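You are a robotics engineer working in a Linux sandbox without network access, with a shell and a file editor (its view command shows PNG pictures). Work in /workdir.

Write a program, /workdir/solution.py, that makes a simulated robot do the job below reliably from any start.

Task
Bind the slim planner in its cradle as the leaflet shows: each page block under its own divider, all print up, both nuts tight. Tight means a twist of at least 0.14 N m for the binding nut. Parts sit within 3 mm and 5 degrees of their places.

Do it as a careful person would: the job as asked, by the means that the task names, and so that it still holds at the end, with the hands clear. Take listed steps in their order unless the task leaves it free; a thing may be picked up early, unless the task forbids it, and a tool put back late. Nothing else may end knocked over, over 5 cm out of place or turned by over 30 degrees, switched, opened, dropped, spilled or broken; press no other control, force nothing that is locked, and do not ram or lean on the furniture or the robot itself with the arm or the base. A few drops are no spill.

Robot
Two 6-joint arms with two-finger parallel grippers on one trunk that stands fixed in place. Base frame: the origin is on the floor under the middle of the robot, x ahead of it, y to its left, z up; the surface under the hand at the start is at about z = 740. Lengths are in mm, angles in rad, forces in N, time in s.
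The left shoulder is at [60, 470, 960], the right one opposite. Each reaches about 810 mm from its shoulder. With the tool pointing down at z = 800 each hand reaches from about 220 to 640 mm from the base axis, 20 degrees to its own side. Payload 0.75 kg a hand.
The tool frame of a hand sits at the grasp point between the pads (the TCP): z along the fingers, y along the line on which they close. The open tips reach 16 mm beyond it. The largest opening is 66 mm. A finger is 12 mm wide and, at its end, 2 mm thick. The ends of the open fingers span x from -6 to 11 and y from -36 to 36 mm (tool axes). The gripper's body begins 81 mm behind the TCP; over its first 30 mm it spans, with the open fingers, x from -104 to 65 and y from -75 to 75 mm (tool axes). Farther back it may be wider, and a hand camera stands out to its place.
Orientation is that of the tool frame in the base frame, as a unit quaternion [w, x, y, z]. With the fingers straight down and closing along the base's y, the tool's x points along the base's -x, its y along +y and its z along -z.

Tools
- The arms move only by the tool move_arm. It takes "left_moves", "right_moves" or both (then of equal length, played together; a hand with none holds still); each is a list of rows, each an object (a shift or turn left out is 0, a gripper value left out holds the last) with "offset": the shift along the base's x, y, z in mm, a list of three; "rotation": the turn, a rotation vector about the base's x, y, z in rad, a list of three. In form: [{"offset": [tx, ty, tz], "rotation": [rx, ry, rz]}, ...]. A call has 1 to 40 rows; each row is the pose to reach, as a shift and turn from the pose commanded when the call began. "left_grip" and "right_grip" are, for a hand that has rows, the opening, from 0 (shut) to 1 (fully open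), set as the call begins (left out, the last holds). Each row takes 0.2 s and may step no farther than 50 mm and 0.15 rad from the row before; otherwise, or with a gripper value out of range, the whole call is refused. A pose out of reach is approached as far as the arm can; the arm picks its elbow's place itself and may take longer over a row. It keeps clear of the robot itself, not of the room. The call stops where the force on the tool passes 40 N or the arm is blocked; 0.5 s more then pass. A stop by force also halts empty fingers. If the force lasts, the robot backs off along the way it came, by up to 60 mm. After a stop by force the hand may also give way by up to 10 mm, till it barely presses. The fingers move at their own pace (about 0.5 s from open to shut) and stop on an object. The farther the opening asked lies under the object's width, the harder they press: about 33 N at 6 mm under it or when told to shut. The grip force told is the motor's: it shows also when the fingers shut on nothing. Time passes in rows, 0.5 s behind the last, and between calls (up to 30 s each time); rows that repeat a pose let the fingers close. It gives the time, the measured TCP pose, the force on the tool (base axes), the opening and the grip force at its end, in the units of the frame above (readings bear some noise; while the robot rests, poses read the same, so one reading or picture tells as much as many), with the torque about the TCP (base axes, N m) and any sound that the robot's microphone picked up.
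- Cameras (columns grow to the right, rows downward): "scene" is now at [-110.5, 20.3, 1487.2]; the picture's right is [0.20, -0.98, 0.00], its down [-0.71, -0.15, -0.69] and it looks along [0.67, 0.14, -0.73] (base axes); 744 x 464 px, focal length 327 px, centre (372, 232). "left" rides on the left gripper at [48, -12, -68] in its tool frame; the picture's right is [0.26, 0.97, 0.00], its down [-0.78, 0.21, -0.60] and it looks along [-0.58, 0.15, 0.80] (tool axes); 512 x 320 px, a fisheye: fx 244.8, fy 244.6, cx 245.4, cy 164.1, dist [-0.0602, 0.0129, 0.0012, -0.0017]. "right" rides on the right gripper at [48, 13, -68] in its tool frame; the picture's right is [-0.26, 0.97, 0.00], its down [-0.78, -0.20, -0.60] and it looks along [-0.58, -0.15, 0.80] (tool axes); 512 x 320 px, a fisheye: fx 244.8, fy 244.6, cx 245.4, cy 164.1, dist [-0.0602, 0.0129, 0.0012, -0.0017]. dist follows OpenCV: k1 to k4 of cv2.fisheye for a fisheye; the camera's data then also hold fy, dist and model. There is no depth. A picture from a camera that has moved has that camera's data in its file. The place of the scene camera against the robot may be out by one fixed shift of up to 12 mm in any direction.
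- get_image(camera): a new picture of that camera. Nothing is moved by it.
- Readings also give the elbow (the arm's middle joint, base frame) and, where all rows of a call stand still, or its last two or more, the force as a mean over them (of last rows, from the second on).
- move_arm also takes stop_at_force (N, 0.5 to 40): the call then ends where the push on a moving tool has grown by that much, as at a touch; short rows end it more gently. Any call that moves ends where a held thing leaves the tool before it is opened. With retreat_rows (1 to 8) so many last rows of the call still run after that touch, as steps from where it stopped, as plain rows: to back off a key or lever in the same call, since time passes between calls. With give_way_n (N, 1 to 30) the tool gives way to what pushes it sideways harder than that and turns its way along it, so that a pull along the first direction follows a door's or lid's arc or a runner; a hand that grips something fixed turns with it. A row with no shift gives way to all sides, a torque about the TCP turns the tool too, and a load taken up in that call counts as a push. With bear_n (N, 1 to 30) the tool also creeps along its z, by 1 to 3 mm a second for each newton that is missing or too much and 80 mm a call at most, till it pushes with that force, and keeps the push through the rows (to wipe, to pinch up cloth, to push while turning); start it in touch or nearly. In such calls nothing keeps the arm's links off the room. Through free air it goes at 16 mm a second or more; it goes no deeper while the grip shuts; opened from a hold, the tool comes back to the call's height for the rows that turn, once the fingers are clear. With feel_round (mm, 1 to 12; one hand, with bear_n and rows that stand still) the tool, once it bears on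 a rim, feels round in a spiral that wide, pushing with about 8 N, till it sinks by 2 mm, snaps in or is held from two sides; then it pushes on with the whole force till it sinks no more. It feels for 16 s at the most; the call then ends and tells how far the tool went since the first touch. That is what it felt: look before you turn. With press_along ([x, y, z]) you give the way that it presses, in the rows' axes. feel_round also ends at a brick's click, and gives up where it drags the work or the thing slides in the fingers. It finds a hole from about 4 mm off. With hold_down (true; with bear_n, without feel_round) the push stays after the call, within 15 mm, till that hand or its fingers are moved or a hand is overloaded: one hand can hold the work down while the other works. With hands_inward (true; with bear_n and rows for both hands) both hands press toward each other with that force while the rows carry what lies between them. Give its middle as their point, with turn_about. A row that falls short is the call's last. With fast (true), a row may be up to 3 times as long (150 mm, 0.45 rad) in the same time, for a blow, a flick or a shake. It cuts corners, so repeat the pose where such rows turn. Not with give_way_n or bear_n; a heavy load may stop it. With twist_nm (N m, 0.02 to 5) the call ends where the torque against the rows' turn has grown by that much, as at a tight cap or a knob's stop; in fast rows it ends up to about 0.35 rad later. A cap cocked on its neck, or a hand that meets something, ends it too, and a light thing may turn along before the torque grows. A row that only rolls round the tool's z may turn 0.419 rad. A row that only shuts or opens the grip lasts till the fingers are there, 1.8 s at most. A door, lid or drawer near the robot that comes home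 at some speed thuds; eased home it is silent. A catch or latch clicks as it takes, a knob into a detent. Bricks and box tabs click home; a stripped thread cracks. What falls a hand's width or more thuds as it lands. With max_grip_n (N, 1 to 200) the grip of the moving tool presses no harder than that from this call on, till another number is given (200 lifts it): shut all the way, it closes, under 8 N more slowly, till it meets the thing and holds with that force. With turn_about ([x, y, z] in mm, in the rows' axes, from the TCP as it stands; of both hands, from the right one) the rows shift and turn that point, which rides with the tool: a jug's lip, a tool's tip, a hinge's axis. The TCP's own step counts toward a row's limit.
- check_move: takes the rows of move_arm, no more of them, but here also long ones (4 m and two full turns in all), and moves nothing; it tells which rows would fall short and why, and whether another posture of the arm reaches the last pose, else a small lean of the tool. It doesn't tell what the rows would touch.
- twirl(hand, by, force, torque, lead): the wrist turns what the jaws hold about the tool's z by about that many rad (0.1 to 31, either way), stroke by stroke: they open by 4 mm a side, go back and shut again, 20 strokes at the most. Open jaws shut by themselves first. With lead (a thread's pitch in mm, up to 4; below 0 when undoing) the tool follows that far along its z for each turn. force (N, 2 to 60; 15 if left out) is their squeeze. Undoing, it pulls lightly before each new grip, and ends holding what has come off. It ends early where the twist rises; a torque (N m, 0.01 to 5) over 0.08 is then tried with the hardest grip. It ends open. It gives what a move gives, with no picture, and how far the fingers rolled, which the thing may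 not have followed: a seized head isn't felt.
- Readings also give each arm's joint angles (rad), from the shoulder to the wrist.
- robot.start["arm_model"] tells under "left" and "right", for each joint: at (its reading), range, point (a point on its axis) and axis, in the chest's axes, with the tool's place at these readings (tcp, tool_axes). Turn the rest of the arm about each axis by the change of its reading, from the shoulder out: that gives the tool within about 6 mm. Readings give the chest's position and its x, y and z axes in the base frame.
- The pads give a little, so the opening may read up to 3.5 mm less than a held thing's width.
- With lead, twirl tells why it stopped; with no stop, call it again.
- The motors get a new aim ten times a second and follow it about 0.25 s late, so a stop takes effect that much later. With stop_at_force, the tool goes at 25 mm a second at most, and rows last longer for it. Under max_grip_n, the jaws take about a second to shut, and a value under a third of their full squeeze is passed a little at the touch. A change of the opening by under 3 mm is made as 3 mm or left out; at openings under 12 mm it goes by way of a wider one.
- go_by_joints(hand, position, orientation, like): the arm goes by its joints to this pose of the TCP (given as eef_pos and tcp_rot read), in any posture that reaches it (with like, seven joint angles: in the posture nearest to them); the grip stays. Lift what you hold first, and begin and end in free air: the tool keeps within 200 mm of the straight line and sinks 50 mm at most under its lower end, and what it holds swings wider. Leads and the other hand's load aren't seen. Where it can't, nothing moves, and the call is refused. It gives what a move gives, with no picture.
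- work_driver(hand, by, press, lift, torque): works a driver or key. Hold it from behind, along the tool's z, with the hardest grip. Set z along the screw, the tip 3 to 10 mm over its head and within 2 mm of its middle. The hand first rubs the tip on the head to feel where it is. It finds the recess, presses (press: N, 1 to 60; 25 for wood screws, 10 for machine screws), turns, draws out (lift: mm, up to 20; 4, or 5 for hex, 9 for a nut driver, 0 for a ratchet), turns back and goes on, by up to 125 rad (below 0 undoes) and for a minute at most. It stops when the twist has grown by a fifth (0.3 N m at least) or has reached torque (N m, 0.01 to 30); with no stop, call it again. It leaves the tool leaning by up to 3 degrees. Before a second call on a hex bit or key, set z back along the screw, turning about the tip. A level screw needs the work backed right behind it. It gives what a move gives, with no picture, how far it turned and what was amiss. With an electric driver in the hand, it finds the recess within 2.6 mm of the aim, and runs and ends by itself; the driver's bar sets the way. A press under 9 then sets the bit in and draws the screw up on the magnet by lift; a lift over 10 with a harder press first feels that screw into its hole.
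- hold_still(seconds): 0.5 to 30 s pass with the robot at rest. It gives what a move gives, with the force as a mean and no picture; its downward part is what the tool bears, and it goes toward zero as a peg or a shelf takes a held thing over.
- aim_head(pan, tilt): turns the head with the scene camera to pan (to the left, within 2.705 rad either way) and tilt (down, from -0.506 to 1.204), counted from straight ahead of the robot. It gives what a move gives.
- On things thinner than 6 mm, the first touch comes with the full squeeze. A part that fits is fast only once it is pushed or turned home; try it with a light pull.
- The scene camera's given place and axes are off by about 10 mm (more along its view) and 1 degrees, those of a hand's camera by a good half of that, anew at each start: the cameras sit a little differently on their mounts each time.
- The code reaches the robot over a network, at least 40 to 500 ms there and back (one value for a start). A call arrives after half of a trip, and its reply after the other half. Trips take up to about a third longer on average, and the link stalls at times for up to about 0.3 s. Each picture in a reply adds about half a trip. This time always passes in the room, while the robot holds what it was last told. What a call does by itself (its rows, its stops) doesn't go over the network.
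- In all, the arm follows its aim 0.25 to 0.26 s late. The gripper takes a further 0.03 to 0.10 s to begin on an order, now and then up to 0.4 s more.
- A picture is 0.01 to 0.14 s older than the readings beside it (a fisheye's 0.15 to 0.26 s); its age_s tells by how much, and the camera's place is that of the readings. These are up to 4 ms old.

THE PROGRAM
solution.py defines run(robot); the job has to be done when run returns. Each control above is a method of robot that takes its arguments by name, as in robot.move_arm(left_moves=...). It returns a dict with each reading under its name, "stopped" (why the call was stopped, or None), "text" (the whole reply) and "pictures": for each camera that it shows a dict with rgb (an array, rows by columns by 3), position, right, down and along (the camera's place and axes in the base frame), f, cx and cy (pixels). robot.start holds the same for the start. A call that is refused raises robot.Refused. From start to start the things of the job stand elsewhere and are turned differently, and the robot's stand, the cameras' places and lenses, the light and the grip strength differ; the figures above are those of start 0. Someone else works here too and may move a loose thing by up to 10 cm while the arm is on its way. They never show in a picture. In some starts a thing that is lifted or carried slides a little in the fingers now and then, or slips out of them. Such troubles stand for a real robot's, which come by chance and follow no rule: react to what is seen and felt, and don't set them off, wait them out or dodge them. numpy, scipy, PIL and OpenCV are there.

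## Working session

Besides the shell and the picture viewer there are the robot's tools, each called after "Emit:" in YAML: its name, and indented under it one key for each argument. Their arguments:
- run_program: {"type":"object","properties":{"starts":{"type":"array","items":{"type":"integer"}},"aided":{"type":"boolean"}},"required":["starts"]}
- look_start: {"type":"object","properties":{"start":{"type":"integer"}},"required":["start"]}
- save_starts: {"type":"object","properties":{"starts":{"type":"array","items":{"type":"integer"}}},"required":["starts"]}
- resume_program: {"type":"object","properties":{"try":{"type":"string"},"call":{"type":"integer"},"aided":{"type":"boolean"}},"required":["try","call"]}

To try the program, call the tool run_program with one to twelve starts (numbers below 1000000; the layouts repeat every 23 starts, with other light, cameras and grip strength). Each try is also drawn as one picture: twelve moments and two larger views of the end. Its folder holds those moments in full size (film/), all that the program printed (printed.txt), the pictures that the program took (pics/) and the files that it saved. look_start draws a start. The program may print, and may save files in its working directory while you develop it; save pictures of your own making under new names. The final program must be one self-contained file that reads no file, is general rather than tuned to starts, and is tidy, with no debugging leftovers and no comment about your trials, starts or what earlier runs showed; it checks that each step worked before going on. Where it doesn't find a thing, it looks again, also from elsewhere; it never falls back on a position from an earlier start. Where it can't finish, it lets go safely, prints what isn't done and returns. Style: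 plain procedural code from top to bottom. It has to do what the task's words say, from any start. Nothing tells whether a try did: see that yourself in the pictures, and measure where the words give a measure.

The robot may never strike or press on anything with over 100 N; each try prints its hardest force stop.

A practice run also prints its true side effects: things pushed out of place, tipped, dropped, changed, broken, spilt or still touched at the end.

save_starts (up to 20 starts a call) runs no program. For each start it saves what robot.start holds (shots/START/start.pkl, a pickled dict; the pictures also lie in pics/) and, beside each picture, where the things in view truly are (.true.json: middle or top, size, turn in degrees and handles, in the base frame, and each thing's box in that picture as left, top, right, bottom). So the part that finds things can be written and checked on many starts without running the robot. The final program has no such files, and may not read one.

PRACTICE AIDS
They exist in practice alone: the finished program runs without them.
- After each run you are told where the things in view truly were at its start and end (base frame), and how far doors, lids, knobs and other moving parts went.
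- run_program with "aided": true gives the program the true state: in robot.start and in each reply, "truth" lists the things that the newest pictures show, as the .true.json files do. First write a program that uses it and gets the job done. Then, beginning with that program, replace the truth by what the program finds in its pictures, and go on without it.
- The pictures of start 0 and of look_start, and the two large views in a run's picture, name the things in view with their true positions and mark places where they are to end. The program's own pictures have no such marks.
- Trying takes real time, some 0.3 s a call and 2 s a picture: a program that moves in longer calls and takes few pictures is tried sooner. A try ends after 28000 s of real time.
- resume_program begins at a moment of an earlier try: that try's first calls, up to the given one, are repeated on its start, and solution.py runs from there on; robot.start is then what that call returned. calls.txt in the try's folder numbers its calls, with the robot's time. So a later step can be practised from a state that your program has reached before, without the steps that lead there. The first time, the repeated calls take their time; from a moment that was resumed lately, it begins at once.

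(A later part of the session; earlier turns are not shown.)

View /workdir/m.png

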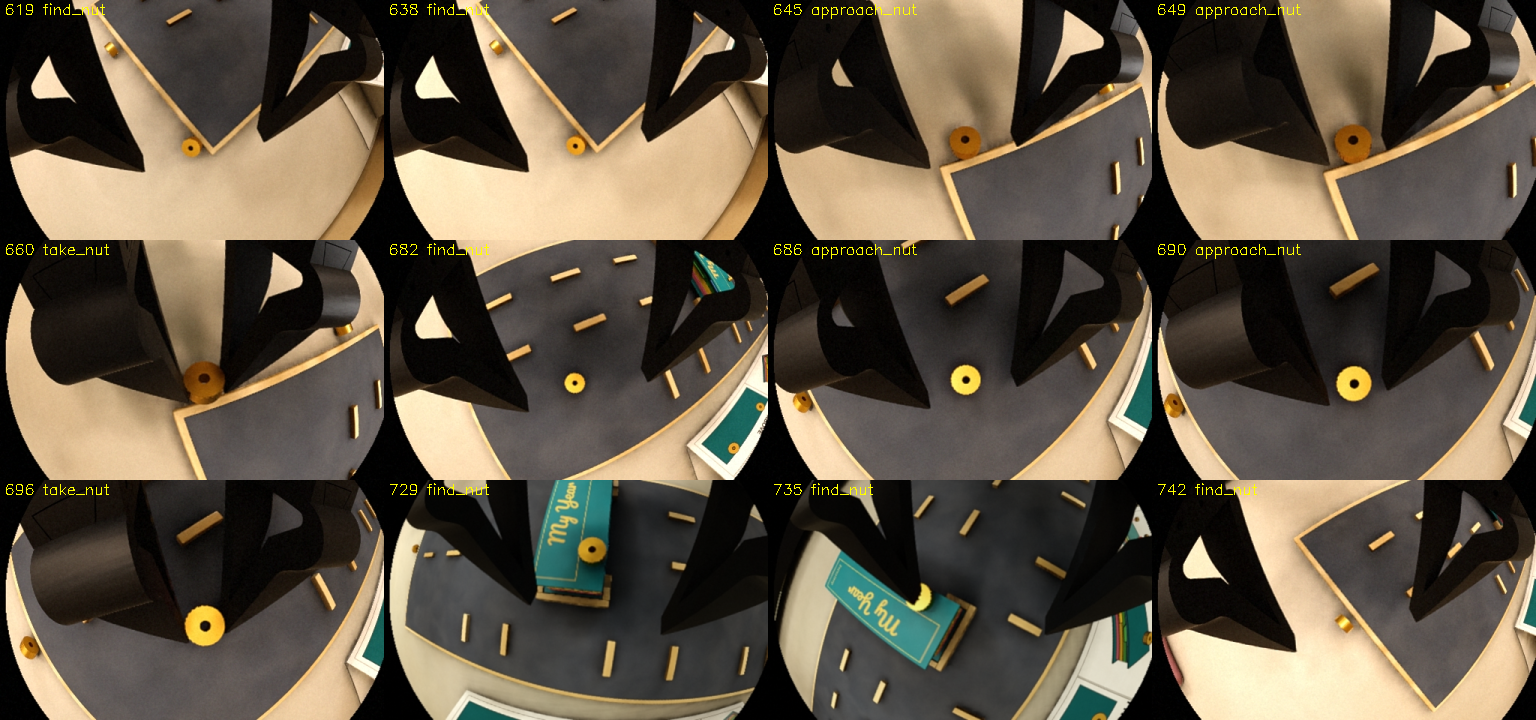

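```bash
cd /workdir; wc -l src/*.py dev/*.py; cat src/a_geom.py src/b_arm.py
```

```text
    79 src/a_geom.py
   200 src/b_arm.py
   403 src/c_sight.py
   132 src/d_setup.py
   435 src/e_sheets.py
   294 src/f_nuts.py
    58 src/g_job.py
    17 dev/an1.py
    11 dev/an2.py
    34 dev/an3.py
    23 dev/an4.py
    32 dev/an5.py
    17 dev/an6.py
    44 dev/an7.py
    64 dev/base.py
     4 dev/exp.py
    12 dev/exp_nuts.py
     4 dev/full.py
    55 dev/geo.py
   108 dev/hooks.py
    11 dev/kin.py
    37 dev/lib.py
    17 dev/mont.py
    19 dev/plot.py
    51 dev/scenefit.py
     6 dev/show.py
    10 dev/t1.py
    10 dev/t10.py
    22 dev/t11.py
    14 dev/t12.py
    19 dev/t13.py
    22 dev/t14.py
     9 dev/t15.py
    11 dev/t16.py
    12 dev/t17.py
    20 dev/t18.py
    21 dev/t19.py
    12 dev/t2.py
    13 dev/t3.py
    24 dev/t4.py
     7 dev/t5.py
    14 dev/t6.py
     7 dev/t7.py
    12 dev/t8.py
    15 dev/t9.py
    37 dev/vis0.py
  2478 total
import itertools
from types import SimpleNamespace

import cv2
import numpy as np
from scipy.ndimage import gaussian_filter1d, map_coordinates
from scipy.optimize import least_squares
from scipy.spatial.transform import Rotation


class Trouble(Exception):
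    """A step did not work out; the text tells which."""


# ---------------------------------------------------------------- poses (4 x 4, mm and rad)

def shift(x=0.0, y=0.0, z=0.0):
    pose = np.eye(4)
    pose[:3, 3] = x, y, z
    return pose


def turn(axis, angle):
    """A turn about the x, y or z axis."""
    i = 'xyz'.index(axis)
    j, k = (i + 1) % 3, (i + 2) % 3
    pose = np.eye(4)
    pose[j, j] = pose[k, k] = np.cos(angle)
    pose[k, j] = np.sin(angle)
    pose[j, k] = -pose[k, j]
    return pose


def twist(six):
    """The pose for a shift and a rotation vector."""
    pose = shift(*six[:3])
    pose[:3, :3] = Rotation.from_rotvec(six[3:6]).as_matrix()
    return pose


def inverse(pose):
    back = np.eye(4)
    back[:3, :3] = pose[:3, :3].T
    back[:3, 3] = -pose[:3, :3].T @ pose[:3, 3]
    return back


def apply(pose, points):
    return np.asarray(points, float) @ pose[:3, :3].T + pose[:3, 3]


def gap(goal, pose):
    """The shift and the rotation vector that lead from pose to goal."""
    rotation = Rotation.from_matrix(goal[:3, :3] @ pose[:3, :3].T).as_rotvec()
    return np.r_[goal[:3, 3] - pose[:3, 3], rotation]


def heading(pose):
    return np.arctan2(pose[1, 0], pose[0, 0])


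def tilt(pose):
    return np.arccos(np.clip(pose[2, 2], -1, 1))


def level(pose):
    """The pose without its tilt."""
    return shift(*pose[:3, 3]) @ turn('z', heading(pose))


def at_height(pose, z):
    return shift(z=z - pose[2, 3]) @ pose


def leaning(pitch, roll=0.0):
    """Fingers down and leaning ahead (+x) by pitch, closing along y, with the camera ahead of them."""
    return turn('x', roll) @ turn('y', -pitch) @ turn('x', np.pi)


# ---------------------------------------------------------------- the arms

UPPER_ARM, FOREARM, HAND = (59.5, 300.0), 300.0, 199.8
FULL_OPENING = 66.0
JOINT_LOW = np.array([-3.0, -1.7, 0.36, -2.9, 0.12, -2.98])
JOINT_HIGH = np.array([3.0, 1.22, 3.0, 2.9, 2.1, 2.98])
JOINT_SCATTER = np.array([0.8, 2.0, 2.5, 2.0, 2.5, 2.5]) / 1000
JOINT_SETS = [np.flatnonzero(used) for used in itertools.product((0, 1), repeat=6) if any(used)]


def make_arm(robot, name):
    side = 1 if name == 'left' else -1
    shoulder = np.add(robot.start['arm_model'][name]['point'][1], robot.start['chest position'])
    right, along = np.array([0.2562 * side, 0.9666, 0.0]), np.array([-0.577, 0.153 * side, 0.802])
    mount = shift(47.8, -12.3 * side, -67.7)
    mount[:3, :3] = Rotation.from_matrix(np.c_[right, np.cross(along, right), along]).as_matrix()
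    arm = SimpleNamespace(robot=robot, name=name, side=side, shoulder=shoulder, mount=mount, zero=np.zeros(6), source=None)
    take_reading(arm, robot.start)
    arm.aim = arm.joints.copy()
    return arm


def forward(arm, joints):
    """The tool's pose at these joint angles, and the pose of each joint's axis (along its z)."""
    waist = shift(*arm.shoulder) @ turn('z', -arm.side * joints[0])
    upper = waist @ turn('y', joints[1])
    fore = upper @ shift(UPPER_ARM[0], 0, UPPER_ARM[1]) @ turn('y', joints[2])
    wrist = fore @ shift(z=FOREARM) @ turn('z', -arm.side * joints[3])
    hand = wrist @ turn('y', joints[4])
    tool = hand @ turn('z', -arm.side * joints[5]) @ shift(z=HAND)
    axes = [-arm.side * waist[:3, 2], upper[:3, 1], fore[:3, 1], -arm.side * wrist[:3, 2], hand[:3, 1],
            -arm.side * tool[:3, 2]]
    return tool, np.array(axes), np.array([link[:3, 3] for link in (waist, upper, fore, wrist, hand, hand)])


def jacobian(arm, joints, point):
    """How a point that rides with the tool shifts, and the tool turns, with each joint."""
    _, axes, pivots = forward(arm, joints)
    return np.c_[np.cross(axes, point - pivots), axes].T


def joints_for(arm, tool):
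    """The joint readings at which the tool truly has this pose, or None if it is out of reach."""
    out = apply(tool, [0, 0, -HAND]) - arm.shoulder
    upper, span = np.hypot(*UPPER_ARM), np.linalg.norm(out)
    if not 100 < span < upper + FOREARM:
        return None
    bearing, slope = np.arctan2(out[1], out[0]), np.arctan2(np.hypot(out[0], out[1]), out[2])
    shoulder = slope - np.arccos((upper ** 2 + span ** 2 - FOREARM ** 2) / (2 * upper * span)) - np.arctan2(*UPPER_ARM)
    fore = slope + np.arccos((FOREARM ** 2 + span ** 2 - upper ** 2) / (2 * FOREARM * span))
    wrist = (inverse(turn('z', bearing) @ turn('y', fore)) @ tool)[:3, :3]
    swivel, bend, roll = np.arctan2(wrist[1, 2], wrist[0, 2]), np.arccos(wrist[2, 2]), np.arctan2(wrist[2, 1], -wrist[2, 0])
    joints = np.array([-arm.side * bearing, shoulder, fore - shoulder, -arm.side * swivel, bend, -arm.side * roll])
    joints -= arm.zero
    return joints if (joints > JOINT_LOW).all() and (joints < JOINT_HIGH).all() else None


def joints_within_reach(arm, tool):
    joints = None if tool is None else joints_for(arm, tool)
    if joints is None:
        raise Trouble(f'a place is out of the reach of the {arm.name} arm')
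    return joints


def in_reach(arm, tool, spare=0.12):
    """Whether the arm gets there with so many rad to spare in every joint."""
    joints = joints_for(arm, tool)
    return joints is not None and (joints > JOINT_LOW + spare).all() and (joints < JOINT_HIGH - spare).all()


def take_reading(arm, reply):
    """Keeps the opening, and the joint angles refined by the finer reading of the tool's pose."""
    joints = np.delete(reply[arm.name + '_joint angles'], 2)
    read = shift(*reply[arm.name + '_eef_pos'])
    read[:3, :3] = Rotation.from_quat(np.roll(reply[arm.name + '_tcp_rot'], -1)).as_matrix()
    weight = np.array([0.01, 0.01, 0.01, 1, 1, 1])
    slope = jacobian(arm, joints, read[:3, 3]) * weight[:, None]
    arm.joints = joints + np.linalg.solve(slope.T @ slope + np.eye(6), slope.T @ (gap(read, forward(arm, joints)[0]) * weight))
    arm.opening = reply[arm.name + '_grip_width']
    arm.reply = reply


def tool_pose(arm):
    return forward(arm, arm.joints + arm.zero)[0]


def friction_lead(arm, joints, way):
    """How far each motor's aim must lie from its joint to move it this way (1, -1; 0 to leave it at rest)."""
    sag = 4.4e-5 * np.linalg.norm((forward(arm, joints)[0][:3, 3] - arm.shoulder)[:2])
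    middle = np.array([0.0, -sag - 0.001, -0.008, 0.0, 0.0, 0.0])
    return middle + way * np.array([0.002, sag - 0.002, 0.006, 0.003, 0.004, 0.004])


def order(arm, control, **arguments):
    """Calls one of the robot's controls and keeps this arm's readings."""
    try:
        take_reading(arm, getattr(arm.robot, control)(**arguments))
    except arm.robot.Refused as refusal:
        raise Trouble(f'the robot refused a move ({refusal})') from None
    return arm.reply


def send(arm, aims, **options):
    """Plays a list of motor aims (joint angles) as rows, in as many calls as that takes."""
    poses, last = [], arm.aim
    for aim in aims:
        step = gap(forward(arm, aim)[0], forward(arm, last)[0])
        count = int(max(np.linalg.norm(step[:3]) / 42, np.linalg.norm(step[3:]) / 0.13, np.abs(aim - last).max() / 0.3)) + 1
        poses += [last + (aim - last) * (i + 1) / count for i in range(count)]
        last = aim
    for first in range(0, len(poses), 22):
        batch, start = poses[first:first + 22], forward(arm, arm.aim)[0]
        steps = [gap(forward(arm, aim)[0], start) for aim in batch]
        rows = [{'offset': step[:3].tolist(), 'rotation': step[3:].tolist()} for step in steps]
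        reply = order(arm, 'move_arm', **{arm.name + '_moves': rows}, **options)
        arm.aim = batch[-1]
        if reply['stopped'] or 'out of reach' in reply['text']:
            arm.aim = arm.joints.copy()
            raise Trouble(f"the {arm.name} arm did not get through: {reply['stopped'] or 'out of reach'}")


def follow(arm, path, **options):
    """Takes the joints along a path, each led by its friction the way that it is going, once that has been taken up."""
    ways = np.clip(np.diff([arm.joints, *path], axis=0) / 0.002, -1, 1)
    aims = [joints + friction_lead(arm, joints, way) for joints, way in zip([arm.joints, *path], [0.8 * ways[0], *ways])]
    send(arm, aims + aims[-1:], **options)


def travel(arm, goal, step=35.0, **options):
    """Moves the tool to a pose with the wrist in a straight line, turning it the way round that its joints allow."""
    start, end = tool_pose(arm), joints_within_reach(arm, goal)
    wrists = apply(start, [0, 0, -HAND]), apply(goal, [0, 0, -HAND])
    leans = [turn('z', -heading(pose)) @ shift(*-pose[:3, 3]) @ pose for pose in (start, goal)]
    lean = gap(leans[1], leans[0])
    short = (heading(goal) - heading(start) + np.pi) % (2 * np.pi) - np.pi
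    for swing in (short, short - 2 * np.pi * np.sign(short)):
        count = int(max(np.linalg.norm(wrists[1] - wrists[0]) / step, np.hypot(swing, np.linalg.norm(lean)) / 0.11)) + 1
        path = [joints_for(arm, shift(*wrists[0] + share * (wrists[1] - wrists[0])) @ turn('z', heading(start) + share * swing)
                           @ twist(share * lean) @ leans[0] @ shift(z=HAND)) for share in np.arange(1, count + 1) / count]
        path = [joints for joints in path if joints is not None]
        if np.abs(np.diff([arm.joints] + path, axis=0)).max() < 1.0:
            return follow(arm, path, **options)
    follow(arm, np.linspace(arm.joints, end, int(np.abs(end - arm.joints).max() / 0.08) + 2)[1:], **options)


def nudge(arm, error, point, weight):
    """One small correction, made with those joints that are likely to leave the least weighted error."""
    slope, wanted, best = weight @ jacobian(arm, arm.joints + arm.zero, point), weight @ error, None
    for used in JOINT_SETS:
        part = slope[:, used]
        step = np.linalg.solve(part.T @ part + np.eye(len(used)) * 100, part.T @ wanted)
        left = np.sum((wanted - part @ step) ** 2) + np.sum((part * JOINT_SCATTER[used]) ** 2) + 100 * step @ step
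        if best is None or left < best[0]:
            best = left, used, step
    step = np.zeros(6)
    step[best[1]] = best[2]
    move_joints(arm, step)


def move_joints(arm, step, **options):
    """Moves some joints a little while the others stay at rest."""
    way = np.sign(step)
    lead, present = friction_lead(arm, arm.joints, way), arm.aim - arm.joints
    lead += way * np.clip(way * (present - lead), 0, 0.012)
    send(arm, [arm.joints + step + lead] * 2, **options)


def settle(arm, goal, tolerance, held=np.eye(4), tries=10, on_arc=False):
    """Corrects until what is held at this place in the tool lies within tolerance (across, height, tilt, heading) of goal.

    With on_arc, it may stand higher or lower along the arc on which the shoulder alone moves it."""
    weight = np.diag(1 / np.array(tolerance)[[0, 0, 1, 2, 2, 3]])
    if on_arc:
        arc = jacobian(arm, arm.joints + arm.zero, goal[:3, 3])[:3, 1]
        weight[:2, 2] = -arc[:2] / arc[2] / tolerance[0]
    for attempt in range(tries + 1):
        now = tool_pose(arm) @ held
        error = gap(goal, now)
        if np.hypot(*(weight @ error)[:2]) < 1 and np.abs(weight @ error).max() < 1:
            return True
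        if attempt < tries:
            nudge(arm, error, now[:3, 3], weight)
    return False


def set_grip(arm, opening, force=200, wait=3):
    """Opens or shuts the fingers to so many mm while the arm rests."""
    rest = arm.joints + friction_lead(arm, arm.joints, 0)
    send(arm, [rest] * wait, max_grip_n=force, **{arm.name + '_grip': min(opening / FULL_OPENING, 1.0)})


def jump(arm, goal):
    """Goes to a pose in free air by its joints, which also makes the motors' aim known exactly."""
    aim = joints_within_reach(arm, goal)
    pose = forward(arm, aim)[0]
    orientation = np.roll(Rotation.from_matrix(pose[:3, :3]).as_quat(), 1)
    order(arm, 'go_by_joints', hand=arm.name, position=pose[:3, 3].tolist(), orientation=orientation.tolist(),
          like=np.insert(aim, 2, 0).tolist())
    arm.aim = aim
```

```bash
cd /workdir; cat src/f_nuts.py
```

```text
# ---------------------------------------------------------------- putting the nuts on

NUT_OPENING, NUT_GRIP_N, CARRY_PITCH = 31, 22, 0.58
LEAD_IN = 5.0


def off_posts(work, places):
    return np.all([np.linalg.norm((places - post)[..., :2], axis=-1) > 6 for post in apply(work.back.pose, work.back.holes)], axis=0)


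def loose_spots(work, view, middle, reach):
    """Places near middle at which a view shows what may be a loose nut: on the board or the table, or on the planner."""
    def beside(places):
        return near_board(work, places) & ~covers(work.back, places, 8)

    def on_top(places):
        return covers(work.back, places) & off_posts(work, places)

    return [spot for floor, allowed in ((work.board.pose, beside), (stack_top(work), on_top))
            for spot in brass_spots(view, np.r_[middle[:2], floor[2, 3] + NUT_HEIGHT / 2], reach, allowed)[:4]]


def nut_near(work, view, middle, reach):
    """The pose of a loose nut within reach of middle, with its z pointing up and its x downhill; or None."""
    for spot in loose_spots(work, view, middle, reach):
        for floor in dict.fromkeys(floor_at(work, spot + [x, y, 0]) for x, y in ((0, 0), (8, -8), (-8, 8), (8, 8))):
            pose = see_nut(view, spot, floor)
            if pose is not None and off_posts(work, pose[:3, 3]):
                axis = pose[:3, 2] * np.sign(pose[2, 2])
                lean = np.arccos(min(axis[2], 1))
                return shift(*pose[:3, 3]) @ turn('z', np.arctan2(axis[1], axis[0])) @ turn('y', lean * (lean > 0.15))
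    return None


def find_nut(work):
    """Looks for a loose nut from the head and then closely; failing that, all over the board with the hands' cameras."""
    middle = work.board.pose[:3, 3]
    spots = (spot for view in head_views(work) for spot in loose_spots(work, view, middle, 500))
    for spot in itertools.chain(spots, (middle + [x, y, 0] for y in (-360, -240, -120, 120, 240, 360) for x in (-80, 100))):
        for view in close_views(work, shift(*spot)):
            nut = nut_near(work, view, spot, 90)
            if nut is not None:
                return nut
    raise Trouble('a nut is not to be found')


def nut_grips(work, nut):
    """Ways to take a nut across its knurl with a level closing line, the best first, as (pitch, the tool's pose in the nut's axes).

    With a pitch of CARRY_PITCH against its axis it can go straight to a post; with the others it is first laid flat."""
    depth = 13.5 - 0.6 * (NUT_RADIUS * np.sin(tilt(nut)) + NUT_HEIGHT / 2 * (np.cos(tilt(nut)) - 1))
    faces = (np.eye(4), turn('y', np.pi)) if tilt(nut) > 1.2 else (np.eye(4),)
    for pitch, face, angle in itertools.product((CARRY_PITCH, 0.3, 0, -0.3, -0.6, -1.0, 1.0), faces, np.arange(36) * np.pi / 18):
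        grip = face @ turn('z', angle) @ leaning(pitch)
        tool = nut @ grip
        if abs(tool[2, 1]) < 0.12 and abs(tool[2, 0]) < 0.6 and tool[2, 2] < 0:
            yield pitch, grip @ shift(2.9 * tool[2, 0] - 3.7, 0, -depth)


def plan_nut(work, nut):
    """The arm, pitch and grip to take a nut with: of those with the best pitch, the one that leaves most room."""
    things = [thing for thing in obstacles(work) if np.linalg.norm((thing.pose - nut)[:2, 3]) > 12 or thing.length > 24]
    things.append(box(work.board.pose @ shift(z=-3), work.board.length + 4, work.board.width + 4))
    things = [thing for thing in things if not (covers(thing, nut[:3, 3], -3) and thing.pose[2, 3] < nut[2, 3] + 2)]
    for pitch, grips in itertools.groupby(nut_grips(work, nut), key=lambda way: way[0]):
        ways = [(arm, grip) for _, grip in grips for arm in work.arms if in_reach(arm, nut @ grip, 0.08)
                and in_reach(arm, shift(z=30) @ nut @ grip, 0.08) and is_clear(nut @ grip, NUT_OPENING, things)]
        if ways:
            arm, grip = max(ways, key=lambda way: room_for(way[0], nut @ way[1], things))
            return arm, pitch, grip
    raise Trouble('no grip reaches a nut')


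def room_for(arm, tool, things):
    """A mark for how much a pose can be missed by, with the fingers still clear and the joints within their range."""
    misses_clear = [is_clear(shift(*size * spoke) @ tool, NUT_OPENING, things) for size in (3, 6) for spoke in SPOKES[::7]]
    joints = joints_for(arm, tool)
    return sum(misses_clear) + 4 * min(np.min(joints - JOINT_LOW), np.min(JOINT_HIGH - joints), 0.4) - 0.3 * abs(joints[3])


def approach_nut(work):
    """Brings an open hand just over a loose nut, wherever that lies now. Gives the arm, the nut's pose, the pitch and the grip."""
    nut = None
    for _ in range(8):
        nut = find_nut(work) if nut is None else nut
        arm, pitch, grip = plan_nut(work, nut)
        tool = nut @ grip
        open_hand(arm, NUT_OPENING + 16)
        hover(work, arm, shift(z=32) @ tool)
        for height in (14, None):
            view, before = look(arm), nut
            note_nuts(work, view)
            nut = nut_near(work, view, nut[:3, 3], 20)
            if nut is None or np.linalg.norm(nut[:3, 3] - before[:3, 3]) > 8 or abs(nut[:3, 2] @ before[:3, 2]) < 0.98:
                break
            tool = shift(*nut[:3, 3] - before[:3, 3]) @ tool
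            if height is None:
                return arm, nut, pitch, tool
            open_hand(arm, NUT_OPENING)
            travel(arm, shift(z=height) @ tool)
            settle(arm, shift(z=height) @ tool, (1.2, 3, 0.02, 0.05))
    raise Trouble('a nut does not stay in place')


def checked_nut(arm, held, view):
    """The pose of the held nut in the tool's axes. Seen along its bore, it shows a tilt only if that is large."""
    slips = [shift(x, 0, z) @ turn('y', pitch) for pitch in (0, -0.3, 0.3, -0.6, 0.6) for x in (0, -3, 3) for z in (0, -3)]
    fit = fit_nut(view, tool_pose(arm) @ held, [2, 0.5, 2, 0.001, 0.001, 0.001])
    if fit.share < 0.85:
        fit = max([fit] + [fit_nut(view, tool_pose(arm) @ held @ slip, [2, 0.5, 2, 0.02, 0.1, 0.001]) for slip in slips],
                  key=lambda fit: fit.share)
    if not 15 < arm.opening < 22 or fit.share < 0.5:
        raise Trouble('the nut slipped out')
    return inverse(tool_pose(arm)) @ fit.pose


def take_nut(arm, nut, pitch, tool):
    """Grips the nut under the hand and lifts it. Gives its pose in the tool's axes, with its x toward the camera's side."""
    travel(arm, tool)
    settle(arm, tool, (1.0, 0.8, 0.015, 0.05))
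    close_hand(arm, NUT_GRIP_N)
    held = shift(*apply(inverse(tool_pose(arm)), nut[:3, 3]) * [1, 0, 1]) @ inverse(leaning(pitch))
    rise(arm, tool_pose(arm)[2, 3] + 25)
    return checked_nut(arm, held, look(arm))


def lay_flat(work, arm, held, pitch):
    """Lays the held nut down flat on a free patch of the board that the arm reaches well."""
    things = obstacles(work) + work.nuts
    places = [work.board.pose[:3, 3] + [x, arm.side * y, 0] for x in (40, 20, 60, 0) for y in (250, 170, 300, 210)]
    for place, angle in itertools.product(places, (0.5, -0.5, 0.9, -0.9)):
        tool = turn('z', bearing(arm, shift(*place)) + angle + np.pi * (pitch < 0)) @ leaning(np.clip(pitch, -0.6, 0.6))
        rest_tilt = tilt(tool @ held)
        height = NUT_RADIUS * np.sin(rest_tilt) + NUT_HEIGHT / 2 * np.cos(rest_tilt) + 1
        tool = shift(*place + [0, 0, height] - (tool @ held)[:3, 3]) @ tool
        if in_reach(arm, tool) and is_clear(tool, NUT_OPENING, things) and not any(covers(thing, place, 24) for thing in things):
            hover(work, arm, shift(z=20) @ tool)
            travel(arm, tool, step=6)
            settle(arm, tool, (3, 1.2, 0.03, 0.1))
            open_hand(arm, NUT_OPENING)
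            return rise(arm)
    raise Trouble('there is no room to lay a nut down')


def dip(arm, held, touch):
    """Lines the held nut up over the pose touch and lowers it lightly past that. Gives its hold, and a view of it."""
    above = up_the_arc(arm, touch, 5)
    travel(arm, shift(z=18) @ above @ inverse(held), step=8)
    travel(arm, shift(z=2) @ above @ inverse(held), step=4)
    for _ in range(3):
        settle(arm, above, (0.35, 1.5, 0.025, 0.1), held, 25, on_arc=True)
        before, held = held, checked_nut(arm, held, look(arm))
        if np.linalg.norm((tool_pose(arm) @ (held - before))[:2, 3]) < 0.4:
            break
    lower_by_shoulder(arm, (tool_pose(arm) @ held - touch)[2, 3] + LEAD_IN + 2)
    view = look(arm)
    return checked_nut(arm, held, view), view


def carry_turn(arm, tip):
    return turn('z', bearing(arm, tip) + 0.45 * arm.side)


def start_on_post(work, arm, held, tip):
    """Dips the held nut over a post, at slightly different places, until the tip is in its bore; then lets go."""
    for x, y in ((0, 0), (-1.2, 0), (1.2, 0), (0, -1.1), (0, 1.1), (-2.3, 0), (2.3, 0)):
        touch = tip @ carry_turn(arm, tip) @ shift(x, y, NUT_HEIGHT / 2)
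        if not in_reach(arm, shift(z=25) @ touch @ inverse(held), 0.06) or not 0.2 < np.pi - tilt(held) < 0.85:
            raise Trouble('the nut has slid in the fingers')
        hover(work, arm, shift(z=30) @ touch @ inverse(held))
        held, view = dip(arm, checked_nut(arm, held, look(arm)), touch)
        nut = tool_pose(arm) @ held
        sunk = (touch - nut)[2, 3]
        if DEBUG: print('   dip', (x, y), (nut - tip)[:3, 3], round(tip_in_bore(view, nut), 2), held[:3, 3], round(np.degrees(tilt(nut))))
        if sunk > (1.2 if tip_in_bore(view, nut) > 0.6 else 3.5) and np.linalg.norm((tip - nut)[:2, 3]) < 3:
            return open_hand(arm, NUT_OPENING)
        lower_by_shoulder(arm, -12)
    raise Trouble('the nut does not go onto the post')


def nut_on_post(view, tip):
    """The middle of the nut that a view shows on a post, or None."""
    guesses = [tip @ shift(x, y, z) for z in (1, -4) for x, y in ((0, 0), (2, 0), (-2, 0), (0, 2), (0, -2))]
    fit = max((fit_nut(view, guess, [1.5, 1.5, 2, 0.002, 0.002, 0.001]) for guess in guesses), key=lambda fit: fit.share)
    off = fit.pose[:3, 3] - tip[:3, 3]
    if DEBUG: print('   on post', off.round(1), round(fit.share, 2), round(nut_likeness(view, fit.pose), 2))
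    return shift(*fit.pose[:3, 3]) if fit.share > 0.55 and nut_likeness(view, fit.pose) > 0.4 and np.hypot(*off[:2]) < 4.5 else None


def bare_tip(work, arm, post):
    """The tip of a post as seen from where this hand brings a nut to it, or None if a nut is on it."""
    tip = tip_of(arm, post)
    open_hand(arm, NUT_OPENING + 16)
    for height in (26, 50, 36):
        hover(work, arm, tip @ carry_turn(arm, tip) @ shift(z=height) @ leaning(CARRY_PITCH) @ shift(-2, 0, -13))
        view = look(arm)
        if nut_on_post(view, tip) is not None:
            return None
        if see_tip(view, tip) is not None:
            return see_tip(view, tip)
    raise Trouble('a post is not to be seen')


def put_nut_on(work, post):
    """Fetches a loose nut and sets it on a post, unless one is there."""
    arm = work.arms[1]
    for _ in range(TRIES):
        try:
            tip, seen_by = bare_tip(work, arm, post), arm
            if tip is None:
                return
            arm, nut, pitch, tool = approach_nut(work)
            if pitch != CARRY_PITCH:
                lay_flat(work, arm, take_nut(arm, nut, pitch, tool), pitch)
            elif arm is seen_by:
                start_on_post(work, arm, take_nut(arm, nut, pitch, tool), tip)
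        except Trouble as trouble:
            recover(work, trouble)
    raise Trouble('a nut could not be put on its post')


# ---------------------------------------------------------------- tightening the nuts
# No hand reaches the far post with its fingers upright. So the fingers lean, and swing round the post with the nut between them.

TURN_PITCH, TURN_POINT = 0.52, (4.5, 0.0, 15.0)
TURN_GRIP_N, TIGHT_NM = 25, 0.21


def turning_pose(arm, nut, angle):
    return nut @ turn('z', bearing(arm, nut) + np.pi + angle) @ leaning(-TURN_PITCH) @ shift(*np.negative(TURN_POINT))


def widest_swing(arm, nut):
    """How far the hand can swing round a nut to either side."""
    return max((swing for swing in np.arange(0, 1.26, 0.05)
                if all(in_reach(arm, turning_pose(arm, nut @ shift(z=z), side * swing), 0.17) for side in (-1, 1) for z in (-6, 20))), default=0)


def swing_round(arm, nut, start, end):
    angles = np.linspace(start, end, int(abs(end - start) / 0.11) + 2)[1:]
    follow(arm, [joints_within_reach(arm, turning_pose(arm, nut, angle)) for angle in angles])


def twists_on_swing(arm, nut, swing, stops):
    """Swings the hand clockwise round a nut. Gives the twist (N m) about the post as read at so many stops on the way."""
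    twists, angles = [], np.linspace(swing, -swing, stops + 1)
    for start, end in zip(angles, angles[1:]):
        swing_round(arm, nut, start, end)
        twists.append(-np.dot(arm.reply[arm.name + '_wrist_torque'], tool_pose(arm)[:3, 2]) / np.cos(TURN_PITCH))
    return np.array(twists)


def stroke(arm, nut, swing, force, stops):
    """Grips the nut, turns it by one swing of the hand, lets go and swings back. Gives the twists that were read."""
    settle(arm, turning_pose(arm, nut, swing), (1.0, 1.3, 0.02, 0.1), tries=15)
    set_grip(arm, 0, force, wait=5)
    if not 15 < arm.opening < 22:
        raise Trouble('the fingers missed the nut')
    twists = twists_on_swing(arm, nut, swing, stops)
    open_hand(arm, NUT_OPENING)
    swing_round(arm, nut, -swing, swing)
    return twists


def screw_down(work, post):
    """Runs the nut on a post down and turns it until it slips in the fingers at a twist well over what counts as tight."""
    arm = max(work.arms, key=lambda arm: widest_swing(arm, tip_of(arm, work.back.holes[1])))
    tip = tip_of(arm, post)
    swing, nut, heights, peaks = widest_swing(arm, tip), shift(z=-2) @ tip, [], []
    open_hand(arm, NUT_OPENING)
    hover(work, arm, shift(z=18) @ turning_pose(arm, tip, swing))
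    idle = np.median(twists_on_swing(arm, shift(z=18) @ tip, swing, 5))
    swing_round(arm, shift(z=18) @ tip, -swing, swing)
    for count in range(int(45 / swing)):
        if count % 3 == 0:
            seen = nut_on_post(look(arm), tip)
            nut = nut if seen is None else seen
            heights.append(nut[2, 3])
        if count == 0:
            travel(arm, turning_pose(arm, nut, swing), step=6)
        low = nut[2, 3] < tip[2, 3] - 3 or len(heights) > 2 and heights[-3] - heights[-1] < 0.5 * swing
        twists = stroke(arm, nut, swing, TURN_GRIP_N + 6 * (len(peaks) > 4), int(swing / 0.11) if low or peaks else 2) - idle
        if DEBUG: print('   stroke', count, round(idle, 2), twists.max().round(2), end=';')
        peaks += [twists.max()] * int(twists.max() > 0.7 * TIGHT_NM)
        if np.sum(np.greater(peaks, TIGHT_NM)) >= 2:
            break
    else:
        raise Trouble('a nut does not get tight')
    seen = nut_on_post(look(arm), tip)
    rise(arm)
    if (nut if seen is None else seen)[2, 3] > tip[2, 3] - 1.5:
        raise Trouble('a nut binds before it is down on the cover')
```

```bash
cd /workdir; cat src/g_job.py dev/hooks.py dev/full.py dev/b.sh dev/lib.py dev/show.py
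```

```text
# ---------------------------------------------------------------- the job

def prepare(work):
    get_ready(work)
    for arm in work.arms:
        see_planner(work, arm)


def tighten(work, post):
    try:
        screw_down(work, post)
    except Trouble as trouble:
        recover(work, trouble)
        put_nut_on(work, post)
        screw_down(work, post)


def persist(work, step, *things):
    """Does a step, and begins it anew up to twice if it goes wrong."""
    for _ in range(2):
        try:
            return step(work, *things)
        except Trouble as trouble:
            recover(work, trouble)
    return step(work, *things)


def bind_planner(work):
    """Does the leaflet's steps in their order, and strikes each off the list of what is left."""
    persist(work, prepare)
    for sheet in list(work.loose):
        bind_sheet(work, sheet)
        work.left.remove(sheet.name)
    posts = work.back.holes[::-1]
    for post in posts:
        put_nut_on(work, post)
    work.left.remove('putting the nuts on')
    for post in [*posts, *posts]:
        persist(work, tighten, post)
    work.left.remove('tightening the nuts')


def run(robot):
    work = SimpleNamespace(robot=robot, arms=[make_arm(robot, name) for name in ('left', 'right')], bound=[], nuts=[],
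                           left=[sheet.name for sheet in leaflet_order()[1:]] + ['putting the nuts on', 'tightening the nuts'])
    try:
        bind_planner(work)
        print('The planner is bound.')
    except Trouble as trouble:
        print(f'Stopped: {trouble}. Not done: {", ".join(work.left)}.')
    for arm in work.arms:
        let_go(work, arm)
        try:
            park(arm)
        except Trouble as trouble:
            print(f'The hand stays where it is: {trouble}.')


# ===== development hooks (not part of the final program)
import pickle, time, traceback, os, copy
from PIL import Image
np.set_printoptions(precision=2, suppress=True, linewidth=200)
MOVES=[]; LOG=[]; TAG=['']; CALLS=[0]
def dump(): pickle.dump(LOG,open('log.pkl','wb')); pickle.dump(MOVES,open('moves.pkl','wb'))
def truths(reply): return reply.get('truth') or []
_look=look
def look(arm):
    v=_look(arm)
    LOG.append(dict(kind='view',tag=TAG[0],call=CALLS[0],arm=arm.name,pic=v.lens,joints=v.joints,opening=v.opening,zero=arm.zero.copy(),mount=arm.mount.copy()))
    return v
class Spy:
    def __init__(s,robot): s.r=robot; s.start=robot.start; s.Refused=robot.Refused; s.truth=None
    def __getattr__(s,n):
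        f=getattr(s.r,n)
        def g(*a,**k):
            CALLS[0]+=1; r=f(*a,**k)
            if r.get('truth'): s.truth=r['truth']
            if n=='move_arm': MOVES.append(dict(tag=TAG[0],call=CALLS[0],reply={k:v for k,v in r.items() if k not in('pictures','truth','text')}))
            if n=='get_image' and k.get('camera')=='scene': LOG.append(dict(kind='scene',tag=TAG[0],call=CALLS[0],pic=r['pictures']['scene']))
            t=r.get('text','')
            for line in t.split('\n'):
                if any(w in line.lower() for w in('sound','heard','thud','click','crack')): print('   SOUND',CALLS[0],line[:200])
            return r
        return g
def save_state(w,name):
    keep=[(a,a.robot) for a in w.arms]; r=w.robot; w.robot=None
    for a in w.arms: a.robot=None; a.reply={k:v for k,v in a.reply.items() if k not in('pictures',)}
    pickle.dump((w,CALLS[0]),open(f'state_{name}.pkl','wb')); print('STATE',name,end=' ')
    w.robot=r
    for a,x in keep: a.robot=x
def load_state(robot,path):
    w,CALLS[0]=pickle.load(open(path,'rb')); w.robot=robot
    for a in w.arms: a.robot=robot
    return w
def six(p):
    g=gap(p,np.eye(4)); return np.r_[g[:3],np.degrees(g[3:])]
def true_of(robot,kind,near):
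    c=[t for t in (robot.truth or []) if kind in t['name']]
    return min(c,key=lambda t:np.linalg.norm(np.array(t['centre'][:2])-near[:2])) if c else None
job=run
def run(robot):
    robot=Spy(robot)
    try: main(robot)
    except Exception: traceback.print_exc(file=__import__('sys').stdout)
    dump()
def traced(name,fmt=None):
    f=globals()[name]
    def g(*a,**k):
        old=TAG[0]; TAG[0]=name
        try: r=f(*a,**k)
        finally: TAG[0]=old
        if fmt:
            try: print(f'  [{CALLS[0]}] {name}',fmt(r,*a,**k))
            except Exception as e: print('fmt',name,repr(e))
        return r
    globals()[name]=g
traced('approach',lambda r,w,s:f'{r[0].name} tip {apply(r[1],FINGER_TIP)[[0,2]]} rest {None if r[2] is None else six(r[2])[[0,1,5]].round()}')
_see_held=see_held
def see_held(a,s,h):
    old=TAG[0]; TAG[0]=old+' see_held'; r=_see_held(a,s,h); TAG[0]=old
    if r is None: print(f'  [{CALLS[0]}] {old} LOST open {a.opening}')
    elif np.abs(six(inverse(h)@r)).max()>2: print(f'  [{CALLS[0]}] {old} slid {six(inverse(h)@r).round(1)} open {a.opening}')
    return r
traced('start_on_posts',lambda r,a,s,h,t:f'{r[1]} {six(inverse(t)@tool_pose(a)@r[0]@shift(0,s.holes[0,1],-s.thickness)).round(1)}')
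traced('see_planner',lambda r,w,a:f'{six(inverse(w.back.pose)@a.planner)}')
traced('relocate',lambda r,w,s:f'{six(s.pose)}')
traced('shows_on_stack'); traced('lower_on_posts'); traced('lay_down',lambda r,*a:'')
_settle=settle
def settle(arm,goal,tol,held=np.eye(4),tries=10,**k):
    c=CALLS[0]; r=_settle(arm,goal,tol,held,tries,**k)
    if not r: print(f'  [{CALLS[0]}] settle failed',tol,six(inverse(goal)@tool_pose(arm)@held))
    return r
def resume(robot,path):
    w=load_state(robot,path)
    for a in w.arms: take_reading(a,robot.start)
    return w
def crop_log(tag): TAG[0]=tag
def tr(robot,*names,near=None):
    print('   TRUE',' | '.join(f"{t['name'][-9:]} {t['centre']} yaw {t['yaw']} tilt {t['tilt']} z {t['foot_top_z']}"+''.join(f' {k}={v}' for k,v in t.items() if k not in('name','centre','size','yaw','tilt','foot_top_z')) for t in robot.truth or [] if any(n in t['name'] for n in names) and (near is None or np.hypot(t['centre'][0]-near[0],t['centre'][1]-near[1])<45)))
traced('find_nut',lambda r,w:f'{six(r)}')
traced('approach_nut',lambda r,w:f'{r[0].name} {r[1][:3,3]} tilt {np.degrees(tilt(r[1])):.0f} pitch {r[2]} heading {np.degrees(heading(r[3])):.0f} j {joints_for(r[0],r[3])}')
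for n in ('start_on_post','screw_down','take_nut','lay_flat','put_nut_on'): traced(n)
traced('press_down'); traced('let_go')

def checkpoint(name,label):
    f=globals()[name]
    def g(w,*a):
        save_state(w,f'{CALLS[0]}'); print(label(w,*a)); return f(w,*a)
    globals()[name]=g
checkpoint('bind_sheet',lambda w,s:s.name); checkpoint('put_nut_on',lambda w,p:f'nut {p[0]}'); checkpoint('screw_down',lambda w,p:f'screw {p[0]}')
def cal_debug(sightings,errors): print('   calib',len(sightings),np.median(np.abs(errors)).round(2),np.percentile(np.abs(errors),90).round(2),'z',np.mean([s.pose[2,3]-s.thickness for _,s,_ in sightings]).round(1))

class Abort(Exception): pass
_recover=recover; FAILS=[0]; MAXFAIL=[5]
def recover(w,t):
    FAILS[0]+=1; print(f'[{CALLS[0]}]',end=' ')
    if FAILS[0]>MAXFAIL[0]: raise Abort(str(t))
    _recover(w,t)
def go_on(w):
    for sheet in list(w.loose): bind_sheet(w,sheet)
    posts=w.back.holes[::-1]
    for post in posts: put_nut_on(w,post)
    for post in [*posts,*posts]: persist(w,tighten,post)
    for a in w.arms: let_go(w,a); park(a)
def main(robot):
    global DEBUG; DEBUG=cal_debug
    job(robot)
    print('SUMMARY calls',CALLS[0])
cd /workdir; cat src/*.py dev/hooks.py ${1:-dev/exp.py} > solution.py; python3 -m py_compile solution.py
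import glob,sys,pickle,time
sys.path.insert(0,'/workdir/dev')
exec(''.join(open(f).read() for f in sorted(glob.glob('/workdir/src/*.py'))))
from PIL import Image
from plot import grid, scatter
np.set_printoptions(precision=2,suppress=True,linewidth=200)
START=pickle.load(open('/workdir/shots/0/start.pkl','rb'))
def new_arm(name): return make_arm(SimpleNamespace(start=START),name)
def old_view(arm,e):
    take_reading(arm,e['prev']); v=make_view(e['pic'],tool_pose(arm)@arm.mount); v.arm,v.joints,v.opening=arm,arm.joints.copy(),arm.opening; mask_fingers(v); return v
def old_pics(s): return [e for e in pickle.load(open(f'/workdir/runs/009_start{s}/log.pkl','rb')) if e['kind']=='pic']
def draw(view,items,k=1,mask=True,crop=None):
    im=view.rgb.copy()
    if mask: im[...,2]+=60*(1-view.clear)
    im=np.clip(im,0,255).astype(np.uint8)
    if k!=1: im=cv2.resize(im,None,fx=k,fy=k,interpolation=cv2.INTER_CUBIC)
    for P,c in items:
        for u in project(view,apply(inverse(view.camera),P)).reshape(-1,2):
            u=np.round((u+.5)*k-.5).astype(int)
            if 0<=u[0]<im.shape[1] and 0<=u[1]<im.shape[0]: im[u[1],u[0]]=c
    return im
def ortho(view,pose,L=90,W=45,k=5,pts=None):
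    x,y=np.meshgrid(np.arange(-L,L,1/k),np.arange(W,-W,-1/k))
    px=project(view,apply(inverse(view.camera)@pose,np.stack([x,y,0*x],-1))).astype(np.float32)
    o=np.clip(cv2.remap(view.rgb,px[...,0],px[...,1],cv2.INTER_CUBIC),0,255).astype(np.uint8)
    if pts is not None:
        for p in pts: cv2.circle(o,(int(round((p[0]+L)*k)),int(round((W-p[1])*k))),1,(255,0,0),-1)
    return o
def load_views(run):
    out=[]
    for e in pickle.load(open(f'/workdir/runs/{run}/log.pkl','rb')):
        if e['kind']=='view':
            arm=new_arm(e['arm']); arm.zero,arm.mount,arm.joints,arm.opening=e['zero'],e['mount'],e['joints'],e['opening']
            v=make_view(e['pic'],tool_pose(arm)@arm.mount); v.arm,v.joints,v.opening,v.tag,v.call=arm,e['joints'],e['opening'],e['tag'],e['call']; mask_fingers(v); out.append(v)
    return out
def lab(im,t):
    im=np.ascontiguousarray(im); cv2.putText(im,t,(4,14),0,.5,(255,255,0)); return im
exec(open('/workdir/dev/lib.py').read())
# usage: show.py run first last cols scale [tag filter]
run,a,b,cols,k=sys.argv[1],int(sys.argv[2]),int(sys.argv[3]),int(sys.argv[4]),float(sys.argv[5])
L=[e for e in pickle.load(open(f'/workdir/runs/{run}/log.pkl','rb')) if e['kind']=='view' and a<=e['call']<=b and (len(sys.argv)<7 or any(t in e['tag'] for t in sys.argv[6:]))]
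print(len(L))
grid([lab(cv2.resize(e['pic']['rgb'][::-1,::-1],None,fx=k,fy=k,interpolation=cv2.INTER_AREA if k<1 else cv2.INTER_CUBIC),f"{e['call']} {e['tag']}") for e in L[:30]],cols)
```

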